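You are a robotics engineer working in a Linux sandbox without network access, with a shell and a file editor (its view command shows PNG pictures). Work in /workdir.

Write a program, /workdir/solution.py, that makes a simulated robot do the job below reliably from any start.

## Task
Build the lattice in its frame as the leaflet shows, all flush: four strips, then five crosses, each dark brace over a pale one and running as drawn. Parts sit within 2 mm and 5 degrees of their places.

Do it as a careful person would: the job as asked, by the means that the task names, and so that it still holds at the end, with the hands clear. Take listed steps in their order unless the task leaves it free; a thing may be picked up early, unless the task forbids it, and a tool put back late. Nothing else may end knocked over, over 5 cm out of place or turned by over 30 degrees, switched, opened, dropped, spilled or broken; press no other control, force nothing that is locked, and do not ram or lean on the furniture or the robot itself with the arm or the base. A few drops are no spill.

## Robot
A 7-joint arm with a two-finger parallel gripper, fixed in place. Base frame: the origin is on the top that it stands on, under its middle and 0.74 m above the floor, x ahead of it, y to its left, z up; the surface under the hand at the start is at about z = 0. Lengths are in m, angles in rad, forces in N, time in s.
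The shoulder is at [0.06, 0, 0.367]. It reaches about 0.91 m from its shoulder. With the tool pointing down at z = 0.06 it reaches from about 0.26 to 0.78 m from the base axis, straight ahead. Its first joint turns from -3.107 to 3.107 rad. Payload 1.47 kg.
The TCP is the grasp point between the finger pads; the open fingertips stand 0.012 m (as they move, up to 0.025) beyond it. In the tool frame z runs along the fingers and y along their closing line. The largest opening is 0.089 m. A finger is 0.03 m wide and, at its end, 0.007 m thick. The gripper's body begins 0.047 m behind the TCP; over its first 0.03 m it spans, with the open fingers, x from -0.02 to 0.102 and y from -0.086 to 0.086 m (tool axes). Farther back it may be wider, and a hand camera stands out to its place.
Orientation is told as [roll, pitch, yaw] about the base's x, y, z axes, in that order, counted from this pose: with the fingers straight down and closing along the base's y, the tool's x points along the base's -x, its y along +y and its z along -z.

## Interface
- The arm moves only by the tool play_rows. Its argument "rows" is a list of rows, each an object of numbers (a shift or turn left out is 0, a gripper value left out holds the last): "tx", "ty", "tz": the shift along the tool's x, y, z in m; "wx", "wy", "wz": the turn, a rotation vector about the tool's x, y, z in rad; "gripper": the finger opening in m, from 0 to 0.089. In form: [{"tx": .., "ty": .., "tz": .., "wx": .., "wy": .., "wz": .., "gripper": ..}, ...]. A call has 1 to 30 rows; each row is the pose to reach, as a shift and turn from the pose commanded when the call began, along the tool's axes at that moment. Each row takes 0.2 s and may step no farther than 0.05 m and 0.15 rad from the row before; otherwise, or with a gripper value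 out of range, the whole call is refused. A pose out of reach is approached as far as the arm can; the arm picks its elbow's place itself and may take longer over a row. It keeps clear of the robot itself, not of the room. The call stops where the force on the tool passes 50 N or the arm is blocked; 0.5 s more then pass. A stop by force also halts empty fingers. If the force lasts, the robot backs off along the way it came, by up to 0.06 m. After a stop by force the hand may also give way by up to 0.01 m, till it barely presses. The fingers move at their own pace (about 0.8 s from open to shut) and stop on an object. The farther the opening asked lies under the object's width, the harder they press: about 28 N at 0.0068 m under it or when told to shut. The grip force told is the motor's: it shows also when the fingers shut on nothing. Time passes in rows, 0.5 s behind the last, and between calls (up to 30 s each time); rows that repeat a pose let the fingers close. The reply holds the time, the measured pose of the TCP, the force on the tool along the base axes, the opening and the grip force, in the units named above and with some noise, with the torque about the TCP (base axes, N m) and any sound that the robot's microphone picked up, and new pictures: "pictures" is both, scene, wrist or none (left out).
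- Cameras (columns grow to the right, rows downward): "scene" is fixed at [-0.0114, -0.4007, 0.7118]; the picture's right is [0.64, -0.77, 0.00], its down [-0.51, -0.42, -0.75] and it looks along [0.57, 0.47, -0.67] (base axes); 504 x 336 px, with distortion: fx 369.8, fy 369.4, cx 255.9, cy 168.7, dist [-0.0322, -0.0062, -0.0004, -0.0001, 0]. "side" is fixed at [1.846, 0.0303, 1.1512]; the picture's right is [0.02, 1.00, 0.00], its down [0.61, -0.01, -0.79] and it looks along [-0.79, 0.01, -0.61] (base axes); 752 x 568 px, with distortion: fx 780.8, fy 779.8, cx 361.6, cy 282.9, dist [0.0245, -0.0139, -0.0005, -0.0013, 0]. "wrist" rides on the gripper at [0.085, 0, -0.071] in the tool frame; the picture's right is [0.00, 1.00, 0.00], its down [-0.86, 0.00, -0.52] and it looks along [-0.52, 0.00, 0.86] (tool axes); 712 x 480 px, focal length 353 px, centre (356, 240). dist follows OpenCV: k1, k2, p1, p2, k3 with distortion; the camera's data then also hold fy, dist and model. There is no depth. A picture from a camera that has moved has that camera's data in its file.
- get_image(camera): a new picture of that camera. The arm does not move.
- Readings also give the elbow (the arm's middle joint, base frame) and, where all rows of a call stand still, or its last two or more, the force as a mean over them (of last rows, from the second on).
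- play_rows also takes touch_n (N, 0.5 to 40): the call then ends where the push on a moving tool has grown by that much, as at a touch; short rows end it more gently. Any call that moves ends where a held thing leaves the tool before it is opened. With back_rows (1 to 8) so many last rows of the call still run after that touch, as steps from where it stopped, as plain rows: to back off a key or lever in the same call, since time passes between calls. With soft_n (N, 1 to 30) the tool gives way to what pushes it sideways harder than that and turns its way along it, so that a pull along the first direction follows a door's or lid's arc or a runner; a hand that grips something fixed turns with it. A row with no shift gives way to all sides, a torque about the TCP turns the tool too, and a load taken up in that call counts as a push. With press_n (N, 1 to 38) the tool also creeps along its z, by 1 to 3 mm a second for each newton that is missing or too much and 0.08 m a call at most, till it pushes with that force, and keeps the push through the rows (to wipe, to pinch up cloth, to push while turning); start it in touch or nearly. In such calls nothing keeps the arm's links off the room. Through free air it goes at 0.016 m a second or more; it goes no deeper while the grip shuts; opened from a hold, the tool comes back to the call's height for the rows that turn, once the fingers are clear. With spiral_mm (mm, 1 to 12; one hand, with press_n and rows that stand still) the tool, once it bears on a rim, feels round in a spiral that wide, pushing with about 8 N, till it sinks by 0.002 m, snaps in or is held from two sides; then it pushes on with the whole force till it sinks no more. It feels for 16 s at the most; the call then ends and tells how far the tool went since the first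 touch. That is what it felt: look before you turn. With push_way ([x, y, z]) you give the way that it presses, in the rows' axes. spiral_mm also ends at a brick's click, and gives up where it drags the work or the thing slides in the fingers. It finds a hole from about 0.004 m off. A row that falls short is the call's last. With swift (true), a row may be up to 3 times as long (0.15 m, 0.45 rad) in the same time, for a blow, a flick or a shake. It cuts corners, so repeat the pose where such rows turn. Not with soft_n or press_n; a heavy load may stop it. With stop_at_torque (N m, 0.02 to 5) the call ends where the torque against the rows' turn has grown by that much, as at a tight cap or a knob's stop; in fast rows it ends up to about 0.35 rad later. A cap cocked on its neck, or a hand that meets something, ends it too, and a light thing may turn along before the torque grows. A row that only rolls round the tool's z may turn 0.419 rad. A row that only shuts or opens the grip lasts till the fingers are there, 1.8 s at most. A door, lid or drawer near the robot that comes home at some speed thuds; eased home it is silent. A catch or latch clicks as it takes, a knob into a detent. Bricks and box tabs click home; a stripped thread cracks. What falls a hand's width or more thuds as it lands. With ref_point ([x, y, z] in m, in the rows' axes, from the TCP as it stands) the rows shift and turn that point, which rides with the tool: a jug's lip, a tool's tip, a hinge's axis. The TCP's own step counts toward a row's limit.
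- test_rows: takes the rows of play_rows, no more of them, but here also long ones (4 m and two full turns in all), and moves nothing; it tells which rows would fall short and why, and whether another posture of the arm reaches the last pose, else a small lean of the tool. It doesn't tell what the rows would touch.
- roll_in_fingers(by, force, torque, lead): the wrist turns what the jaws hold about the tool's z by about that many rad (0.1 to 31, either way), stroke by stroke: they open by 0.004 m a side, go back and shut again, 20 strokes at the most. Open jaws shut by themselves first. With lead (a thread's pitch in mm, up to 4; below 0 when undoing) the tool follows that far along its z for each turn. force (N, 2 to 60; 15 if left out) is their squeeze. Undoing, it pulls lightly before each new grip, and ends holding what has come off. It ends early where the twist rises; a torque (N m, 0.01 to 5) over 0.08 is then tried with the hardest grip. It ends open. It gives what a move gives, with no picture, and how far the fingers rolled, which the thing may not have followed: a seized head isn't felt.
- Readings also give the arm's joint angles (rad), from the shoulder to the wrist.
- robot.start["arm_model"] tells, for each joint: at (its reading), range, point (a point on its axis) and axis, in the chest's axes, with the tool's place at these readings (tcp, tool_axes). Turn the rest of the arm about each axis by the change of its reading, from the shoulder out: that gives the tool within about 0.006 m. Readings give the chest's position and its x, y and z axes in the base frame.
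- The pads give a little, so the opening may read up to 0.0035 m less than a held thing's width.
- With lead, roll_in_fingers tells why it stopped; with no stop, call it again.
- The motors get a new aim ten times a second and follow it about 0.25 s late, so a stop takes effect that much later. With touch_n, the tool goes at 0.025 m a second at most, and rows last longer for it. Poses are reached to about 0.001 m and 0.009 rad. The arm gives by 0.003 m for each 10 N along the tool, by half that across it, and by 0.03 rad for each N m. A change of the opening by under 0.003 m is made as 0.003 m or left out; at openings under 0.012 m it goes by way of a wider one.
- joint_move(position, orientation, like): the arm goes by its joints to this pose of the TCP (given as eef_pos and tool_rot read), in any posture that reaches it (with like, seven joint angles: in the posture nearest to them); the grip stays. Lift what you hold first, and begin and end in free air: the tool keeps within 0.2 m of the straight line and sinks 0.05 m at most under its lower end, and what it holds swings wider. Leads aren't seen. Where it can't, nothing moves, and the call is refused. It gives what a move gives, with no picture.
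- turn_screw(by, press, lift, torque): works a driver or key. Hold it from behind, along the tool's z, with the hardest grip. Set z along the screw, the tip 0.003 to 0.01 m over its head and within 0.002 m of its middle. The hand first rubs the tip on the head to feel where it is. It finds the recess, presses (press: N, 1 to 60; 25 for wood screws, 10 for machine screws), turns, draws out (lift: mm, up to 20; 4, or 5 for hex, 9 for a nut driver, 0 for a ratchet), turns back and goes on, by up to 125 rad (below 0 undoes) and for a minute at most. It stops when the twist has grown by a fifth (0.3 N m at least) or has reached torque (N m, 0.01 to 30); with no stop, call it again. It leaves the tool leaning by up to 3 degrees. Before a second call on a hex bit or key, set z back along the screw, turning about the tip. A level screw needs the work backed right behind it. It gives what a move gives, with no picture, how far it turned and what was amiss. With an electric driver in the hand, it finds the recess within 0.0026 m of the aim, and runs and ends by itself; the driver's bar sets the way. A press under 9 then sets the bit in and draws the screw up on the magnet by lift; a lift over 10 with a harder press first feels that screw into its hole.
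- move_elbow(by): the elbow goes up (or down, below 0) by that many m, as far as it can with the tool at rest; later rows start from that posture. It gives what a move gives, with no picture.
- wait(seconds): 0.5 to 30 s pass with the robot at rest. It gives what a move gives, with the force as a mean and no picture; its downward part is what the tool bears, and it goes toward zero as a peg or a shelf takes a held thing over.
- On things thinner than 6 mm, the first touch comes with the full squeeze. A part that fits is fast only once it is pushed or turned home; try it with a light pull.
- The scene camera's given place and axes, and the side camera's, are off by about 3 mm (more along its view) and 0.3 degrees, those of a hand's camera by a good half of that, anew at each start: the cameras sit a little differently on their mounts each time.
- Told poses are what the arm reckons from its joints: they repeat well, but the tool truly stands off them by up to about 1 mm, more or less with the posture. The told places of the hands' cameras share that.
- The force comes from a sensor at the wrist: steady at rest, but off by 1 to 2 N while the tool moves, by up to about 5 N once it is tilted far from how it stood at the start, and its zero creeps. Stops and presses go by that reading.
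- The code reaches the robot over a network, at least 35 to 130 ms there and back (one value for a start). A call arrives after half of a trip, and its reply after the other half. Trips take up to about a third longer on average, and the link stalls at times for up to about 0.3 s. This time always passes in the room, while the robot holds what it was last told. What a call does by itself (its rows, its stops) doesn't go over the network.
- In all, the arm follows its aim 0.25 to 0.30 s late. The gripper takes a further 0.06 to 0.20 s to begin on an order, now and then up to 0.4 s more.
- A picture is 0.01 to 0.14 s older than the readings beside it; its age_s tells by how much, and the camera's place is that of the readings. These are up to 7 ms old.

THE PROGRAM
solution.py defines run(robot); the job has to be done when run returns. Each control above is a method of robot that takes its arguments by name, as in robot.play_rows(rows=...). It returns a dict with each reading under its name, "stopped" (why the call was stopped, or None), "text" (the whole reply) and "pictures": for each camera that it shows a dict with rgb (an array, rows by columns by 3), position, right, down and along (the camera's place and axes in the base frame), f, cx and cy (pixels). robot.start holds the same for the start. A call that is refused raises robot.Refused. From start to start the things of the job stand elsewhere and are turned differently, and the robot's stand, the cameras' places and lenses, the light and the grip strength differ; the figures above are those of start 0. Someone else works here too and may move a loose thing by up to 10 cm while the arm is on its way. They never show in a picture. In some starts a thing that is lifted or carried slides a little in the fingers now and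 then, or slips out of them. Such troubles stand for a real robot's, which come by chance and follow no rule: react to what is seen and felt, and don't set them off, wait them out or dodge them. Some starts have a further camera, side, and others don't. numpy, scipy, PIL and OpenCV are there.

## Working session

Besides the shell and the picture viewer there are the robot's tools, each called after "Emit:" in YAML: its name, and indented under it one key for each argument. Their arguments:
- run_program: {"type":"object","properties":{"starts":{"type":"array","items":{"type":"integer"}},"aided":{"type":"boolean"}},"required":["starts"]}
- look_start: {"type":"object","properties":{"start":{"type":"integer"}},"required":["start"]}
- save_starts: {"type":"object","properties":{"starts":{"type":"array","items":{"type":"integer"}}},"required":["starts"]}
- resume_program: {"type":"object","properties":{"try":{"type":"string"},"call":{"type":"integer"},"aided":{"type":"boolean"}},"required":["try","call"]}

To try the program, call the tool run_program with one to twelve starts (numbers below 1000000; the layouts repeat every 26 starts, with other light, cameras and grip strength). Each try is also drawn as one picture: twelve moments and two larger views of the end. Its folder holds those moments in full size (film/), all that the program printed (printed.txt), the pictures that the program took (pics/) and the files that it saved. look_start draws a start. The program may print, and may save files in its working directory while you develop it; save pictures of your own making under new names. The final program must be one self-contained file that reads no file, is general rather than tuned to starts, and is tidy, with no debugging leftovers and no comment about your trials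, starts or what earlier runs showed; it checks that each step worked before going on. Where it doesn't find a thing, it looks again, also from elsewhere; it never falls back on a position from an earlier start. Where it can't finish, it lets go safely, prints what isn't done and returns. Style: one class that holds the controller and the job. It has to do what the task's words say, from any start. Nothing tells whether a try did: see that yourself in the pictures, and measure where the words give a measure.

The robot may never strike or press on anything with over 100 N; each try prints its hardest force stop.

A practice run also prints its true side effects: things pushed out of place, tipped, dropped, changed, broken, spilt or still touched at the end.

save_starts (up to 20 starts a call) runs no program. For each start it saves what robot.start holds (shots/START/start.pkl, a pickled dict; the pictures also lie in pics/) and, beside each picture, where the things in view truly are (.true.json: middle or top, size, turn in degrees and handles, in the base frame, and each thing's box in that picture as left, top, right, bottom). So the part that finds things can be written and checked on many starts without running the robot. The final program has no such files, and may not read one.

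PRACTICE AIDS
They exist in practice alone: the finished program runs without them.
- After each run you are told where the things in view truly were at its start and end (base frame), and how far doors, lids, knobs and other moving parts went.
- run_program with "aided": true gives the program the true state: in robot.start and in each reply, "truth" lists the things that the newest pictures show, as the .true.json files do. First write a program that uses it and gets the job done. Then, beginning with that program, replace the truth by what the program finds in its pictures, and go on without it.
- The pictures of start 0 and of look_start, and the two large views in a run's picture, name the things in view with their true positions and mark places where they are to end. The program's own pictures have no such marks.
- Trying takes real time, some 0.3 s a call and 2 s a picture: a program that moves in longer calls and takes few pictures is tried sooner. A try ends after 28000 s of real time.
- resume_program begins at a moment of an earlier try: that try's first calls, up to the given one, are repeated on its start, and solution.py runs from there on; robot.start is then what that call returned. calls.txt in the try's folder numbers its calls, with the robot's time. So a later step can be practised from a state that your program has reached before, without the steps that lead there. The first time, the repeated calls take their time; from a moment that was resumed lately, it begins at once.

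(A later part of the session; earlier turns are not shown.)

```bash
        self.say('part', kind, 'score %.2f share %.2f' % (score, share), 'fit', offset(near, part)[[0, 1, 2, 5]] * 1e3, 'grow %.2f' % self.dbg[3][6])  #D
        self.dump('part')  #D
        return part if score > 0.25 and share > 0.66 else None

    def grasp(self, kind, part, goal):
        """Takes a standing part and lifts it."""
        choice = self.choose_grip(kind, part, goal)
        if choice is None:
            raise RuntimeError('the fingers cannot get at it')
        by_ends, grip, part = choice
        self.say('GRASP', kind, 'ends' if by_ends else 'faces', 'lean %.0f' % np.degrees(np.arccos(min(1, -grip[2, 2]))), 'q7 %.1f' % self.wrist_turn(part @ grip)[1], 'margin %.3f' % self.margin(part @ grip))  #D
        self.travel(pose(z=0.04) @ part @ grip, WIDE_OPEN if by_ends else PINCH_OPEN + 3 * MM)
        part = self.find_part(self.look(), kind, part)
        if part is None:
            raise RuntimeError('it is not where it should be')
        self.move(pose(z=0.016) @ part @ grip, 0.012, WIDE_OPEN if by_ends else PINCH_OPEN)
        if not self.move(part @ grip, 3 * MM, touch_n=6):
            raise RuntimeError('the fingers did not get down round it')
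        self.set_grip(0.066 if by_ends else 0.0)
        self.say('grip', self.opening, self.reply['grasp_force'], 'err', offset(part @ grip, self.tool) * 1e3)  #D
        if abs(self.opening - (2 * HALF_LENGTH[kind] if by_ends else THICKNESS)) > 3.6 * MM:
            self.release()
            raise RuntimeError('the fingers did not close on it')
        miss = offset(part, self.tool @ np.linalg.inv(grip))
        free = [0, 1, 1, 1, 0, 1] if by_ends else [1, 0, 1, 0, 1, 0]
        self.kind, self.by_ends, self.held = kind, by_ends, np.linalg.inv(grip) @ twist(-miss * free)
        self.lift()

    def lift(self):
        self.move(pose(z=0.012) @ self.aim, 3 * MM)
        self.rise(max(TRAVEL_HEIGHT, self.aim[2, 3] + 0.02))

    def release(self):
        self.held = None
        self.set_grip(min(WIDE_OPEN, max(PINCH_OPEN, self.opening + (0.012 if self.opening > 0.05 else 9 * MM))))
        self.move(pose(z=0.022) @ self.aim, 6 * MM)

    def pick(self, kind, goal):
        """Takes the next part of a kind from its rack, where the row is emptied from one end."""
        name = 'strips' if kind in STRIPS else 'braces'
        spots = {place: self.racks[name] @ pose(*place[1:], RACKED_TOP)
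                 for place in RACK_PLACES[name] if place[0] == kind and place not in self.taken}
        rows = [place[2] for place in RACK_PLACES[name] if place not in self.taken and place[1] == next(iter(spots))[1]]
        place = min((place for place in spots if place[2] in (min(rows), max(rows))),
                    key=lambda p: np.linalg.norm(spots[p][:2, 3] - self.frame[:2, 3]))
        self.taken.add(place)
        self.stray = spots[place][:3, 3]
        self.grasp(kind, spots[place], goal)

    def check_held(self, view):
        """Whether the part still sits in the fingers as it was taken. Refines its pose there."""
        edges, guess, dark = self.part_edges(self.kind), view['tool'] @ self.held, self.kind == 'dark'
        if self.by_ends:
            spread = [0.5 * MM, MM, MM, 0.02, 0.006, 0.03]
        else:
            ahead = carry(self.held, edges[:, :3])[:, 0]
            edges = edges[(ahead > 18 * MM) | (ahead < -55 * MM) | ((abs(edges[:, 3]) > 0.5) & (ahead < -18 * MM))]
            spread = [0.5 * MM, 0.3 * MM, 0.3 * MM, 0, 0.003, 0.004 if self.kind in STRIPS else 0.002]
        part, share = self.fit([view], edges, guess, spread, (6, 3, 2), dark, True)
        self.dump('held')  #D
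        self.say('held share %.2f' % share, offset(guess, part) * 1e3, 'grow %.2f' % self.dbg[3][6], 'w', self.opening)  #D
        if share > 0.5:
            self.held = about(view['tool'], part)
            if not self.by_ends and not dark:
                miss = offset(self.jaw, self.held @ HAND_DOWN)
                self.jaw = self.jaw @ pose(y=0.6 * (miss[1] - miss[0] * miss[5]), yaw=0.6 * miss[5] * (self.kind in STRIPS))
        return share > 0.25

    # ------------------------------------------------------------------ setting a part in

    def aim_at(self, place):
        """Brings the held part over its place and looks at both. Returns the place as it is seen from there."""
        goal = self.either_way(self.frame @ place, np.linalg.inv(self.held))
        self.travel(pose(z=0.075) @ goal @ np.linalg.inv(self.held))
        view = self.look()
        frame, share = self.fit([view], self.frame_edges(), self.frame, [2 * MM, 2 * MM, MM, 2e-3, 2e-3, 0.01], (6, 3, 2))
        self.say('frame share %.2f' % share, offset(self.frame, frame) * 1e3)  #D
        if share > 0.5:
            goal = frame @ about(self.frame, goal)
        if not self.check_held(view):
            raise RuntimeError('it has moved in the fingers')
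        return pose(*goal[:3, 3], yaw_of(goal))

    def insert(self, goal):
        """Sets the held part into its place: one end goes in first and bears on the wall, then the other follows."""
        half, grip, dip = HALF_LENGTH[self.kind], np.linalg.inv(self.held), 3 * MM
        tilt, aside = dip / half, np.eye(4)

        def tool(x, z, pitch):
            """The tool's pose with the part's leading lower corner at x and z from its place at the rim."""
            return goal @ aside @ pose(half + x, 0, z, pitch=pitch) @ pose(-half, 0, HEIGHT) @ grip

        def corners():
            """Where the two lower corners are, from their places at the level of the rim."""
            return carry(about(goal, self.tool @ self.held), grid([half, -half], 0, -HEIGHT)) - grid([half, -half], 0, 0)

        def go(x, z, pitch):
            target = tool(x, z, pitch)
            if not self.follow(self.line(self.aim, target, 1.5 * MM, tilt / 3) + [target] * 3, touch_n=14):
                raise RuntimeError('it is blocked')
            self.say('  ', np.array([x, z]) * 1e3, corners()[0] * 1e3, corners()[1, 1:] * 1e3, 'F', (self.force - rest) @ goal[:3, :3])  #D
            return (self.force - rest) @ goal[:3, :3]

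        x = END_PLAY - 2.5 * MM
        self.move(tool(x, 0.022, tilt), 0.012)
        rest, above = self.force, tool(x, 2.5 * MM, tilt)
        free = self.move(above, 4 * MM, touch_n=4)
        for _ in range(15):
            misses = corners()[:, 1]
            if not free or abs(misses).max() < (0.35 * MM if self.kind in STRIPS else 0.5 * MM):
                break
            aside = aside @ pose(y=-0.4 * misses.mean(), yaw=-0.4 * (misses[0] - misses[1]) / (2 * half))
            above = tool(x, 2.5 * MM, tilt)
            detour = pose(z=2 * MM) @ above @ twist(self.random.uniform(-1, 1, 6) * [2 * MM, 3 * MM, 0, 0, 0, 0.03])
            free = self.play([detour, above, above, above], touch_n=6)
        self.say('   settled', _, misses * 1e3, self.force - rest)  #D
        if not free:
            raise RuntimeError('it hangs too low in the fingers')
        rest = self.force
        if go(x, -dip, tilt)[2] > 2:
            raise RuntimeError('it stands on the rim')
        if not any(go(END_PLAY + beyond * MM, -dip, tilt)[0] < -0.8 for beyond in (-0.5, 0.5, 1.5, 2.5)):
            raise RuntimeError('its end does not meet the wall')
        wall = corners()[0, 0] + dip * tilt
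        go(wall + 0.5 * MM, -dip - 0.5 * MM, 0)
        tips = carry(grip, grid([-FINGER_HALF, FINGER_HALF], 0, self.tip_at(self.opening)))
        last = (1.5 * MM - tips[:, 2].min() if self.by_ends or self.kind == 'dark' else 2 * MM) - HEIGHT
        x = wall - END_PLAY
        for z in np.linspace(-dip - MM, last, int(-last / 0.005) + 1):
            force = go(x, z, 0)
            if abs(force[0]) > 0.8:
                x += force[0] / SIDE_STIFFNESS + 0.4 * MM * np.sign(force[0])
                force = go(x, z, 0)
            if force[2] > 3:
                break
        self.release()

    def press(self, spot, force=20):
        """Presses on a spot with the shut fingers. Returns how far above it they stop."""
        tools = [self.fingers_down(spot @ pose(yaw=yaw)) for yaw in (0, np.pi)]
        tool = max(tools, key=lambda t: (self.ease(t) > 0.5, t[:3, 0] @ self.aim[:3, 0]))
        above = pose(z=0.018) @ tool
        way = offset(self.aim, above)
        if np.linalg.norm(way[:2]) < 0.15 and np.linalg.norm(way[3:]) < 0.8 and self.aim[2, 3] < TRAVEL_HEIGHT:
            self.move(above, 0.02, 0.0)
        else:
            self.travel(above, 0.0)
        rest = self.force  #D
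        self.move(pose(z=-force * 0.2 * MM) @ tool, 2 * MM, touch_n=force)
        height = self.tool[2, 3] - tool[2, 3]
        self.say('  touch %.1f' % (height * 1e3), 'F', self.force - rest)  #D
        self.move(above, 0.01)
        self.trim()
        return height

    def press_home(self, kind, goal):
        """Presses a part down. Returns whether it is flush with the frame."""
        spots = [goal @ pose(x=x) for x in ((-CELL_PITCH, CELL_PITCH) if kind in STRIPS else (0,))]
        return any(max([self.press(spot, force) for spot in spots]) < 0.8 * MM for force in (20, 20, 32))

E
cat > src/g_run.py <<'E'
    # ------------------------------------------------------------------ the job

    def back_off(self):
        """After a failed step: draws the hand straight up, and puts down what it still holds."""
        self.aim = self.tool
        self.rise(self.aim[2, 3] + 0.025, 3 * MM)
        self.rise(TRAVEL_HEIGHT)
        if self.held is not None:
            self.set_down()

    def build(self, kind, place):
        """Gets one part into its place, whatever befalls it on the way. Returns whether it is there."""
        failures, upset, self.stray = 0, False, None
        for _ in range(40):
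            try:
                if upset:
                    self.back_off()
                    upset = False
                if self.stray is None:
                    self.pick(kind, self.frame @ place)
                else:
                    self.recover(kind, self.frame @ place, failures % 3 == 2)
                if self.held is not None:
                    goal = self.aim_at(place)
                    self.insert(goal)
                    if not self.press_home(kind, goal):
                        raise RuntimeError('it is not flush')
                    self.done.append((kind, place))
                    return True
            except RuntimeError as trouble:
                print(f'Trouble with a {NAMES[kind]}: {trouble}.')
                failures, upset = failures + 1, True
        return False

    def steps(self):
        strips = [('long', pose(y=y)) for y in (STRIP_OFFSET, -STRIP_OFFSET)]
        strips += [('short', pose(x=x, yaw=np.pi / 2)) for x in (STRIP_OFFSET, -STRIP_OFFSET)]
        return (strips + [('pale', pose(*cell, yaw=-way)) for cell, way in self.plan]
                + [('dark', pose(*cell, yaw=way)) for cell, way in self.plan])

    def run(self):
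        self.survey()
        try:
            for kind, place in self.steps():
                if not self.build(kind, place):
                    break
        except LookupError as trouble:
            self.say('FAIL', trouble)
        self.look_at(self.frame[:3, 3], 0.2, 0)
        print('Done', len(self.done))


def run(robot):
    import sys, io  #D
    sys.stdout, out = open('log.txt', 'w', buffering=1), sys.stdout  #D
    LatticeJob(robot).run()
    sys.stdout = out; print(''.join(l for l in open('log.txt') if 'FAIL' in l or 'Trouble' in l or 'Done' in l)[-700:])  #D
E
python3 - <<'E'
def sub(f,a,b,n=1):
    s=open(f).read(); assert s.count(a)>=1,(f,a); open(f,'w').write(s.replace(a,b) if n==0 else s.replace(a,b,n))
A='src/a_head.py'; D='src/d_survey.py'; C='src/c_vision.py'
sub(A,"CLEAT_TOP, CLEAT_HALF =","RIM_MIDDLE = (FRAME_INNER + FRAME_OUTER) / 2\nCLEAT_TOP, CLEAT_HALF =")
sub(A,"TRAVEL_HEIGHT, HIGH = 0.1, 0.36","TRAVEL_HEIGHT, HIGH = 0.1, 0.36\nYARD_GAP = 28 * MM  # from the board's edge to where a part is put down")
sub(A,"def pose(x=","""def material_of(kind):
    return 'dark' if kind == 'dark' else 'wood'


def pose(x=""")
sub(D,"if (name, place) not in self.taken]","if place not in self.taken]")
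sub(D,"""        for kind, x, y in places:
""","""        if name == 'strips':
            marks.append(('dark', grid(np.linspace(-0.9, 0.9, 9) * half[0], rows, RACKED_TOP), -1.5))
        for kind, x, y in places:
""")
sub(D,"return rack if score > 0.8 else None","return rack if score > (0.9 if places else 0.6) else None")
sub(D,"turns = [self.frame @ pose(yaw=k * np.pi / 2) for k in range(4)]","turns = self.sides()")
sub(D,"    def brightness(","""    def sides(self):
        return [self.frame @ pose(yaw=k * np.pi / 2) for k in range(4)]

    def brightness(""")
s=open(D).read()
s+='''    def overview(self, spread=0.0):
        """Four pictures of the bench from high above the frame, or from that far round it."""
        x, y = self.frame[:2, 3]
        turns = np.arctan2(y, x - SHOULDER[0]) + np.array([-135, -45, 45, 135]) * DEG
        views = []
        for turn in turns[::-1] if self.wrist_turn(self.aim)[1] < 0 else turns:
            tools = [pose(x, y, HIGH, turn) @ pose(-share * spread) @ HAND_DOWN for share in (1, 0.5, 0)]
            self.travel(max(tools, key=lambda tool: min(self.margin(tool), 0.01)), WIDE_OPEN)
            views.append(self.look())
        return views

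    def search_frame(self):
        """Finds the frame in the first pictures or, failing that, by looking about."""
        views = [self.make_view(picture, self.opening if name == 'wrist' else None)
                 for name, picture in self.robot.start['pictures'].items() if name != 'side']
        self.rise(0.38)
        for bearing in np.array([0, 0, 50, -50, 100, -100]) * DEG:
            frame = self.find_frame(views, (0.3, 0), 0.7)
            if frame is not None:
                return frame
            self.jump(pose(z=0.45, yaw=bearing) @ pose(0.5, yaw=np.pi / 2 * (-1) ** len(views)) @ HAND_DOWN)
            views = [self.look()]
        raise LookupError('the frame was not found')

    def survey(self):
        """Finds the frame, the leaflet and the racks, reads the plan and measures the fingers."""
        self.frame = self.search_frame()
        x, y = self.frame[:2, 3]
        bearing = np.arctan2(y, x - SHOULDER[0])
        self.jump(pose(x, y, 0.38, bearing - 135 * DEG) @ HAND_DOWN)
        views = []
        for spread in (0, 0.1, -0.08):
            views += self.overview(spread)
            frame = self.find_frame(views, (x, y), 0.06)
            if frame is not None:
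                self.frame = frame
                self.calibrate(views)
                self.leaflet = self.find_leaflet(views)
                self.find_racks(views)
                if self.leaflet is not None and len(self.racks) == len(RACK_PLACES):
                    break
        else:
            raise LookupError('the frame, the leaflet and the racks were not all found')
        self.first_views = views[:]
        for height, turn, aside in ((0.2, 90, 0.07), (0.2, 0, -0.07), (0.2, -90, 0.07), (0.13, -45, -0.05), (0.13, 45, 0.05)):
            tool = pose(*self.frame[:2, 3], height, bearing + turn * DEG) @ HAND_DOWN
            self.travel(max((tool @ pose(y=aside), tool @ pose(y=-aside), tool), key=lambda t: min(self.margin(t), 0.01)))
            views.append(self.look())
        self.calibrate(views)
        self.align_frame(views)
        self.mark_strays(self.first_views)
        self.plan = self.study_leaflet()
        self.say('frame', self.frame[:2, 3] * 1e3, yaw_of(self.frame) / DEG, 'plan', [int(a / DEG) for c, a in self.plan])  #D
        tool = self.fingers_down(np.eye(4))
        self.tip += self.press(max((self.either_way(side @ pose(y=RIM_MIDDLE), tool) for side in self.sides()),
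                                   key=lambda spot: self.ease(spot @ tool)))

    def study_leaflet(self):
        for height, turn in ((0.2, 0), (0.25, 0.5), (0.25, -0.5), (0.3, 0)):
            drawing = carry(self.leaflet @ pose(roll=np.pi / 2 - SHEET_LEAN), [*PLAN_CENTRE, 0])
            plan = self.read_plan([self.look_at(drawing, height, yaw_of(self.leaflet) - np.pi / 2 + turn)])
            if plan is not None:
                return plan
            leaflet = self.find_leaflet(self.overview())
            self.leaflet = self.leaflet if leaflet is None else leaflet
        raise LookupError('the leaflet could not be read')

'''
open(D,'w').write(s)
E
python3 build.py; python3 o8.py; for d in runs/01[01]_start*; do python3 -c "
from o8 import *
print('$d'); j,vs=survey('$d')" | grep -E "runs|rack" | tr '\n' ' ' ; echo; done
```

```text
1324 lines
calibration 0.97 [ 0.01  1.13 -0.74  0.    1.65  0.2 ] [0.9  0.94 0.95]
leaflet 1.77 [ 0.36 -0.25] 132.0
rack strips 1.61 [ 0.66 -0.2 ] -65.2
notches 91.63467 -0.47654724
rack braces 1.68 [0.3  0.21] -217.5
calibration 0.96 [-0.26  1.37 -0.45  0.79  1.42  1.89] [0.89 0.93 0.94]
rack strips 1.62 [ 0.65 -0.2 ] -65.2
runs/010_start0 rack strips 1.91 [ 0.36 -0.11] -166.5 rack braces 1.57 [0.68 0.32] 34.5 
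runs/010_start1 rack strips 1.83 [ 0.31 -0.12] -171.0 rack braces 1.67 [0.7  0.27] 61.5 
runs/010_start2 rack strips 1.68 [ 0.33 -0.15] -148.5 rack braces 1.67 [0.7  0.22] 38.2 
runs/010_start3 rack strips 1.49 [ 0.35 -0.17] -101.3 rack braces 1.73 [0.68 0.3 ] 13.5 
runs/011_start1 rack strips 1.81 [ 0.31 -0.12] -171.0 rack braces 1.66 [0.7  0.27] 61.5 
runs/011_start10 rack strips 1.69 [ 0.39 -0.11] -111.0 rack braces 1.55 [0.71 0.27] 45.0 
runs/011_start11 rack strips 1.65 [ 0.7  -0.18] -51.8 rack braces 1.77 [0.32 0.17] -232.5 
runs/011_start4 rack strips 1.65 [ 0.72 -0.15] -49.5 rack braces 1.45 [0.37 0.3 ] -230.2 
runs/011_start6 rack strips 1.76 [ 0.3 -0.1] -154.5 rack braces 1.72 [0.68 0.25] 37.5 
runs/011_start7 rack strips 1.83 [ 0.35 -0.09] -103.5 rack braces 1.63 [0.7  0.27] 60.0 
runs/011_start8 rack strips 1.74 [ 0.29 -0.1 ] -153.0 rack braces 1.65 [0.61 0.3 ] 42.0 
runs/011_start9 rack strips 1.61 [ 0.66 -0.2 ] -65.2 rack braces 1.68 [0.3  0.21] -217.5 
```

```bash
cd /workdir; ls; wc -l src/*; cat build.py; cat src/a_head.py src/b_motion.py
```

```text
base.py
build.py
col.py
exp.py
geo.py
kin.py
leaf.py
meas.py
meas2.py
mont.py
o1.py
o2.py
o3.py
o4.py
o5.py
o6.py
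o7.py
o8.py
o9.py
off.py
pics
reach.py
runs
shots
solution.py
src
start0
t.py
tab.py
v
x
  137 src/a_head.py
  203 src/b_motion.py
  202 src/c_vision.py
  184 src/d_survey.py
  191 src/e_job.py
  349 src/f_stray.py
   57 src/g_run.py
 1323 total
import glob,sys
src=open('src/a_head.py').read()+'class LatticeJob:\n'+''.join(open(f).read() for f in sorted(glob.glob('src/[b-y]_*.py')))
if len(sys.argv)>1: src=''.join(l for l in src.splitlines(True) if not l.rstrip().endswith('#D'))
compile(src,'s','exec'); open('solution.py','w').write(src); print(len(src.splitlines()),'lines')
"""Builds the door lattice in its frame: four strips, then five crosses of a pale and a dark brace.

Poses are 4 x 4 matrices in the base frame. The frame's pose lies in the middle of its top, with x
along the long strips. A part's pose lies in the middle of its upper edge, with x along its length.
"""
from itertools import product

import cv2
import numpy as np
from scipy.ndimage import gaussian_filter1d
from scipy.optimize import least_squares
from scipy.spatial.transform import Rotation

MM = 1e-3
DEG = np.pi / 180

# Frame, parts, racks and leaflet.
FRAME_TOP, BOARD_TOP = 32 * MM, 12 * MM
FRAME_INNER, FRAME_OUTER, BOARD_HALF = 90 * MM, 108 * MM, 128 * MM
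RIM_MIDDLE = (FRAME_INNER + FRAME_OUTER) / 2
CLEAT_TOP, CLEAT_HALF = 23 * MM, (41 * MM, 8 * MM)
STRIP_OFFSET, CELL_PITCH, NOTCH_HALF = 31 * MM, 62 * MM, 3.95 * MM
THICKNESS, HEIGHT = 6 * MM, 20 * MM
HALF_LENGTH = {'long': 99.5 * MM, 'short': 94.5 * MM, 'pale': 38.5 * MM, 'dark': 38.5 * MM}
STRIPS = ('long', 'short')
NOTCHES = {'long': (-STRIP_OFFSET, STRIP_OFFSET), 'short': (-STRIP_OFFSET, STRIP_OFFSET), 'pale': (0,), 'dark': (0,)}
NOTCHED_ON_TOP = ('long', 'pale')
END_PLAY = 0.55 * MM
NAMES = {'long': 'long strip', 'short': 'short strip', 'pale': 'pale brace', 'dark': 'dark brace'}
RACK_TOP, RACKED_TOP, RACK_PITCH = 14 * MM, 28 * MM, 34 * MM
RACK_HALF = {'strips': (75 * MM, 70 * MM), 'braces': (95 * MM, 87 * MM)}
RACK_PLACES = {
    'strips': [(kind, 0.0, row * RACK_PITCH)
               for kind, row in (('long', 1.5), ('long', 0.5), ('short', -0.5), ('short', -1.5))],
    'braces': [(kind, x, row * RACK_PITCH)
               for kind, x in (('pale', -55 * MM), ('dark', 55 * MM)) for row in range(-2, 3)],
}
SHEET_HALF, SHEET_LEAN, LEAFLET_TOP, LEAFLET_DEPTH = 0.21, 30 * DEG, 0.267, 0.195
PLAN_CENTRE, PLAN_SCALE = (0.1255, 0.0665), 0.404

# Robot.
SHOULDER = np.array([0.06, 0.0, 0.367])
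HAND_DOWN = np.diag([1.0, -1.0, -1.0, 1.0])
READING_ZERO = np.diag([-1.0, 1.0, -1.0])
FINGER_HALF, FINGER_TIP, WIDE_TIP, WIDE_OPEN = 15 * MM, 24.5 * MM, 12 * MM, 0.089
CAMERA_SEAT = (0.085, 0.0, -0.071)
PINCH_OPEN = 15 * MM
FINGER_SHAPE = (((1.2, 1.5), (9, 1.5), (9, -45), (1.2, -45)), ((3, -15), (15.5, -15), (15.5, -50), (3, -50)),
                ((5, -40), (15, -40), (36, -64), (12, -66)))  # mm out from the pad, mm beyond the tip
HAND_BALLS = MM * np.array([  # x, y, z and radius, in the tool frame
    (0, 0, 5, 22), (0, 50, -30, 30), (0, -50, -30, 30), (0, 25, -75, 42), (0, -25, -75, 42), (92, 0, -85, 32),
    (-25, 0, -105, 42), (0, 0, -150, 50), (0, 0, -200, 50), (0, 0, -250, 55)])
PLATE_CENTRE, PLATE_HALF = np.array([0.005, 0.04, 0.05]), np.array([0.135, 0.17, 0.05])
AIM_SCATTER = np.array([0.8 * MM] * 3 + [0.006] * 3)
SIDE_STIFFNESS = 6.7 / MM
TRAVEL_HEIGHT, HIGH = 0.1, 0.36
YARD_GAP = 28 * MM  # from the board's edge to where a part is put down

# Colour steps that lead into a lit top face, and into a dark or shaded face.
INTO_LIGHT = np.array([[0.8, 0.2, 0.0], [0.0, 0.0, 0.0]])
INTO_SHADE = np.array([[0.0, -1.0, 0.0], [1.0, -1.0, 0.0]])
BOARD_COLOUR = np.array([140.0, 185.0, 152.0])


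def material_of(kind):
    return 'dark' if kind == 'dark' else 'wood'


def pose(x=0.0, y=0.0, z=0.0, yaw=0.0, pitch=0.0, roll=0.0):
    out = np.eye(4)
    out[:3, :3] = Rotation.from_euler('xyz', [roll, pitch, yaw]).as_matrix()
    out[:3, 3] = x, y, z
    return out


def twist(step):
    """The pose of a shift and a rotation vector."""
    out = np.eye(4)
    out[:3, :3] = Rotation.from_rotvec(step[3:6]).as_matrix()
    out[:3, 3] = step[:3]
    return out


def offset(origin, other):
    """Shift and rotation vector from one pose to another, in the axes of the first."""
    step = about(origin, other)
    return np.r_[step[:3, 3], Rotation.from_matrix(step[:3, :3]).as_rotvec()]


def carry(frame, points):
    return np.asarray(points) @ frame[:3, :3].T + frame[:3, 3]


def yaw_of(frame):
    return np.arctan2(frame[1, 0], frame[0, 0])


def wrap(angle):
    return (angle + np.pi) % (2 * np.pi) - np.pi


def about(origin, other):
    """A pose in the axes of another."""
    return np.linalg.inv(origin) @ other


def ramp(value, low, high):
    return np.clip((value - low) / (high - low), 0, 1)


def grid(xs, ys, zs):
    return np.stack(np.meshgrid(xs, ys, zs, indexing='ij'), -1).reshape(-1, 3)


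def square(half, count, z=0.0):
    """Points round a rectangle."""
    a, b = np.broadcast_to(half, 2)
    t = np.linspace(-1, 1, count)
    return np.vstack([grid(a * t, [-b, b], z), grid([-a, a], b * t[1:-1], z)])


def outline(corners, spacing):
    """Points on a chain of edges that has its face on the left, each with its outward normal."""
    rows = []
    for a, b in zip(np.array(corners[:-1]), np.array(corners[1:])):
        length = np.linalg.norm(b - a)
        along = (b - a) / length
        rim = min(0.3 * length, 2.5 * MM)
        for s in np.linspace(rim, length - rim, max(3, int(length / spacing))):
            rows.append([*(a + s * along), 0, along[1], -along[0], 0])
    return np.array(rows)


def turned(edges, frame):
    return np.c_[carry(frame, edges[:, :3]), edges[:, 3:] @ frame[:3, :3].T]


    """The controller and the job. A step that fails raises RuntimeError."""

    def __init__(self, robot):
        self.robot = robot
        self.mount = np.eye(4)              # the wrist camera's true seat, from its told one
        self.gain = np.ones(3, np.float32)  # its colour balance
        self.tip = FINGER_TIP               # how far the shut fingers reach beyond the TCP
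        self.jaw = np.eye(4)                # the middle between the pads, in the tool frame
        self.frame = self.leaflet = self.plan = None
        self.first_views = []               # the bench before anything was moved
        self.racks = {}
        self.taken = set()                  # the racks' places that are empty
        self.done = []                      # the parts that are set in, with their places in the frame
        self.held = None                    # the held part's pose in the tool frame
        self.kind, self.by_ends = None, False
        self.stray = None                   # where the part in work last was, once it is out of its rack
        self.random = np.random.default_rng(0)
        self.read(robot.start)
        self.aim = self.tool
        self.n = 0  #D
        np.set_printoptions(precision=2, suppress=True, linewidth=200)  #D

    def say(self, *a):  #D
        print('[%d %.0fs]' % (self.n, self.reply['time_s']), *a)  #D
  #D
    def dump(self, tag):  #D
        views, traces, gaps, x = self.dbg  #D
        im = np.clip(views[0]['rgb'][:, :, ::-1], 0, 255).astype(np.uint8).copy()  #D
        for h, g in zip(traces[0][1], gaps):  #D
            cv2.circle(im, tuple(np.round(h).astype(int)), 1, (255, 0, 0) if abs(g) < .8 else (0, 0, 255), -1)  #D
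        for t in self.reply.get('truth', []) if tag == 'held' else []:  #D
            if t['name'].startswith(self.kind) and np.linalg.norm(np.array(t['centre']) - self.tool[:3, 3]) < 0.055 and t['centre'][2] > .03: self.say('   TRUE', (np.array(t['centre']) - carry(self.tool @ self.held, [0, 0, -0.01])) @ (self.tool @ self.held)[:3, :3] * 1e3, t['tilt'], t['foot_top_z'])  #D
        cv2.imwrite('d%03d_%s.jpg' % (self.n, tag), im)  #D
  #D
    # ------------------------------------------------------------------ moving

    def read(self, reply):
        self.reply = reply
        self.tool = pose(*reply['eef_pos'], *reply['tool_rot'][::-1])
        self.tool[:3, :3] = self.tool[:3, :3] @ READING_ZERO
        self.opening = reply['gripper_width']
        self.force = np.array(reply.get('mean force', reply['ft_force']), float)

    def command(self, control, goal, **arguments):
        """Calls a control that moves the arm and watches the held part. Returns whether the goal was reached."""
        try:
            self.read(control(**arguments))
        except self.robot.Refused as refusal:
            raise RuntimeError(f'a move was refused: {refusal}') from refusal
        self.n += 1  #D
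        reached = not self.reply['stopped'] and 'out of reach' not in self.reply['text']
        if not reached: self.say('stop', str(self.reply['stopped'])[:60], self.force, self.tool[:3, 3] * 1e3, [k for k in self.reply if 'reach' in k])  #D
        self.aim = goal if reached else self.tool
        if self.held is not None:
            self.stray = carry(self.tool, self.held[:3, 3])
            if self.opening < (0.07 if self.by_ends else 3 * MM) or 'left the tool' in str(self.reply['stopped']):
                self.held = None
                raise RuntimeError('it slipped out of the fingers')
        return reached

    def play(self, poses, grip=None, **options):
        rows = [dict(zip(('tx', 'ty', 'tz', 'wx', 'wy', 'wz'), map(float, offset(self.aim, p)))) for p in poses]
        if grip is not None:
            rows[0]['gripper'] = float(grip)
        return self.command(self.robot.play_rows, poses[-1], rows=rows, **options)

    def jump(self, tool):
        """Goes to a pose by the joints, into the posture with the elbow up."""
        bearing, turn = self.wrist_turn(tool)
        angles = Rotation.from_matrix(tool[:3, :3] @ READING_ZERO).as_euler('xyz')
        self.command(self.robot.joint_move, tool, position=tool[:3, 3].tolist(), orientation=angles.tolist(),
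                     like=[float(bearing), 0, 0, 2.1, 0, 1.1, float(turn)])

    @staticmethod
    def line(start, goal, step, turn=0.13):
        change = offset(start, goal)
        count = int(max(np.linalg.norm(change[:3]) / step, np.linalg.norm(change[3:]) / turn)) + 1
        return [start @ twist(change * k / count) for k in range(1, count + 1)]

    def follow(self, poses, grip=None, **options):
        return all(self.play(poses[k:k + 20], grip, **options) for k in range(0, len(poses), 20))

    def move(self, goal, step=0.03, grip=None, **options):
        return self.follow(self.line(self.aim, goal, step) + [goal] * 2, grip, **options)

    def trim(self):
        """In free air, draws the aim toward the measured pose: stops leave the two apart."""
        error = offset(self.aim, self.tool)
        usual = np.clip(error, -AIM_SCATTER, AIM_SCATTER)
        self.aim = self.aim @ twist(np.where(abs(error) > 1.5 * AIM_SCATTER, error, error - 0.75 * usual))

        self.play([self.aim] * 4, opening)

    def rise(self, height, step=0.015):
        if self.aim[2, 3] < height - MM:
            self.move(pose(z=height - self.aim[2, 3]) @ self.aim, step)
            self.trim()

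    def tip_at(self, opening):
        return self.tip - (FINGER_TIP - WIDE_TIP) * (opening / WIDE_OPEN) ** 2.5

    def fingers_down(self, spot):
        """The tool's pose with the tips of the shut fingers on a spot."""
        return spot @ HAND_DOWN @ pose(z=-self.tip) @ np.linalg.inv(self.jaw)

    @staticmethod
    def wrist_turn(tool):
        """The direction from the shoulder to the wrist, and about what the last joint reads."""
        wrist = tool[:3, 3] - 0.247 * tool[:3, 2] - SHOULDER
        bearing = np.arctan2(wrist[1], wrist[0])
        return bearing, wrap(bearing - yaw_of(tool))

    def margin(self, tool):
        """How far a pose is from the limits of the arm's reach and from the things that stand tall."""
        axis = tool[:3, 2]
        knee = tool[:3, 3] - 0.247 * axis
        outward = (knee - SHOULDER) * [1, 1, 0]
        outward -= axis * (outward @ axis)
        wrist = knee - 0.076 * outward / np.linalg.norm(outward)
        stretch = np.linalg.norm(wrist - SHOULDER)
        centres, radii = np.vstack([carry(tool, HAND_BALLS[:, :3]), wrist]), np.r_[HAND_BALLS[:, 3], 0.06]
        if self.held is not None:
            ends = grid([-HALF_LENGTH[self.kind], HALF_LENGTH[self.kind]], 0, -HEIGHT / 2)
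            centres, radii = np.vstack([centres, carry(tool @ self.held, ends)]), np.r_[radii, 0.01, 0.01]
        gaps = np.linalg.norm(np.maximum(abs(centres - PLATE_CENTRE) - PLATE_HALF, 0), axis=1)
        if self.leaflet is not None:
            x, y, z = carry(np.linalg.inv(self.leaflet), centres).T
            across = np.max([z * np.sin(SHEET_LEAN) - y * np.cos(SHEET_LEAN), z - LEAFLET_TOP, y - LEAFLET_DEPTH], axis=0)
            along = abs(x) - SHEET_HALF
            gaps = np.minimum(gaps, np.where(along > 0, np.hypot(along, np.maximum(across, 0)), across))
        return min(0.634 - stretch, stretch - 0.168, (gaps - radii).min() - 0.005, 0.1 * (2.45 - abs(self.wrist_turn(tool)[1])))

    def ease(self, tool):
        """How well the arm can come down on a pose: over 0.5 if it can at all."""
        room = min(self.margin(tool), self.margin(pose(z=0.04) @ tool))
        return min(room, 0) + 0.1 * min(room, 0.02) - 1e-4 * abs(self.wrist_turn(tool)[1]) + (room > 0)

    def either_way(self, place, grip):
        """The place as it is or turned end for end, whichever suits the arm in this grip."""
        return max((place, place @ pose(yaw=np.pi)), key=lambda way: self.ease(way @ grip))

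    def sweep(self, start, goal):
        """Poses along a straight line, with the hand turning the way that the last joint allows."""
        yaws = [np.subtract(*self.wrist_turn(end)) for end in (start, goal)]
        leans = [pose(yaw=-yaw) @ pose(*-end[:3, 3]) @ end for yaw, end in zip(yaws, (start, goal))]
        shift, lean = goal[:3, 3] - start[:3, 3], offset(*leans)
        count = int(max(np.linalg.norm(shift) / 0.035, (abs(yaws[1] - yaws[0]) + np.linalg.norm(lean)) / 0.13)) + 1
        return [pose(*start[:3, 3] + shift * s, yaws[0] + (yaws[1] - yaws[0]) * s) @ leans[0] @ twist(lean * s)
                for s in np.arange(1, count + 1) / count]

    def travel(self, goal, grip=None):
        """Goes to a pose above the things on the bench, by the lowest way that is clear."""
        if abs(self.reply['joint angles'][2]) > 0.6 and self.aim[2, 3] > TRAVEL_HEIGHT - 0.02:
            self.command(self.robot.move_elbow, self.aim, by=0.1)
        routes = []
        for height in (TRAVEL_HEIGHT, 0.2, HIGH):
            ends = [pose(z=max(0, height - end[2, 3])) @ end for end in (self.aim, goal)]
            hubs = [pose(*self.frame[:2, 3] - end[:2, 3]) @ end for end in ends]
            for stops in (ends, [ends[0], *hubs, ends[1]]):
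                stops = [self.aim, *stops, goal]
                routes.append([p for a, b in zip(stops, stops[1:]) for p in self.sweep(a, b)])
        allowed = min(0, self.margin(self.aim), self.margin(goal)) - 3 * MM
        route = max(routes, key=lambda poses: min(allowed, *map(self.margin, poses)))
        if route is not routes[0]: self.say('route', [r is route for r in routes].index(True), min(map(self.margin, route)))  #D
        if not self.follow(route + [goal], grip):
            raise RuntimeError('the arm was stopped on its way')
        self.trim()

    def look(self):
        reply = self.robot.get_image(camera='wrist')
        self.n += 1  #D
        self.reply = dict(self.reply, truth=reply.get('truth', []))  #D
        return self.make_view(reply['pictures']['wrist'], self.opening)

    def stations(self, point, height):
        """Poses from which the camera sees a point: each with the slopes of its line of sight and a cost."""
        options = []
        for z, turn, ahead, aside in product({height, max(height, 0.25), max(height, HIGH)}, np.arange(12) * np.pi / 6,
                                             (0.45, 0.25), (0, -0.35, 0.35)):
            drop = z - CAMERA_SEAT[2] - point[2]
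            eye = pose(*point[:2], z, turn) @ pose(drop * ahead, drop * aside)
            tool = eye @ pose(-CAMERA_SEAT[0]) @ HAND_DOWN
            cost = 100 * max(0, 0.01 - self.margin(tool)) + 3 * (z - height) + 0.4 * abs(aside)
            options.append((tool, (eye[:2, 3] - point[:2]) / drop, cost))
        return options

    def look_at(self, point, height, yaw):
        """Takes a picture of a point from as near to this height and this side as the arm can get."""
        wanted = 0.45 * np.array([np.cos(yaw), np.sin(yaw)])
        self.travel(min(self.stations(point, height), key=lambda s: s[2] + np.linalg.norm(s[1] - wanted))[0], WIDE_OPEN)
        return self.look()

    def look_round(self, point, height, count):
        """Takes pictures of a point from sides that lie as far apart as the arm's reach allows."""
        options, chosen, views = self.stations(point, height), [], []
        for _ in range(count):
            chosen.append(min(options, key=lambda s: s[2] - min((np.linalg.norm(s[1] - c[1]) for c in chosen), default=0)))
        for tool, _, _ in sorted(chosen, key=lambda s: self.wrist_turn(s[0])[1], reverse=bool(self.wrist_turn(self.aim)[1] > 0)):
            self.travel(tool, WIDE_OPEN)
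            views.append(self.look())
        return views
```

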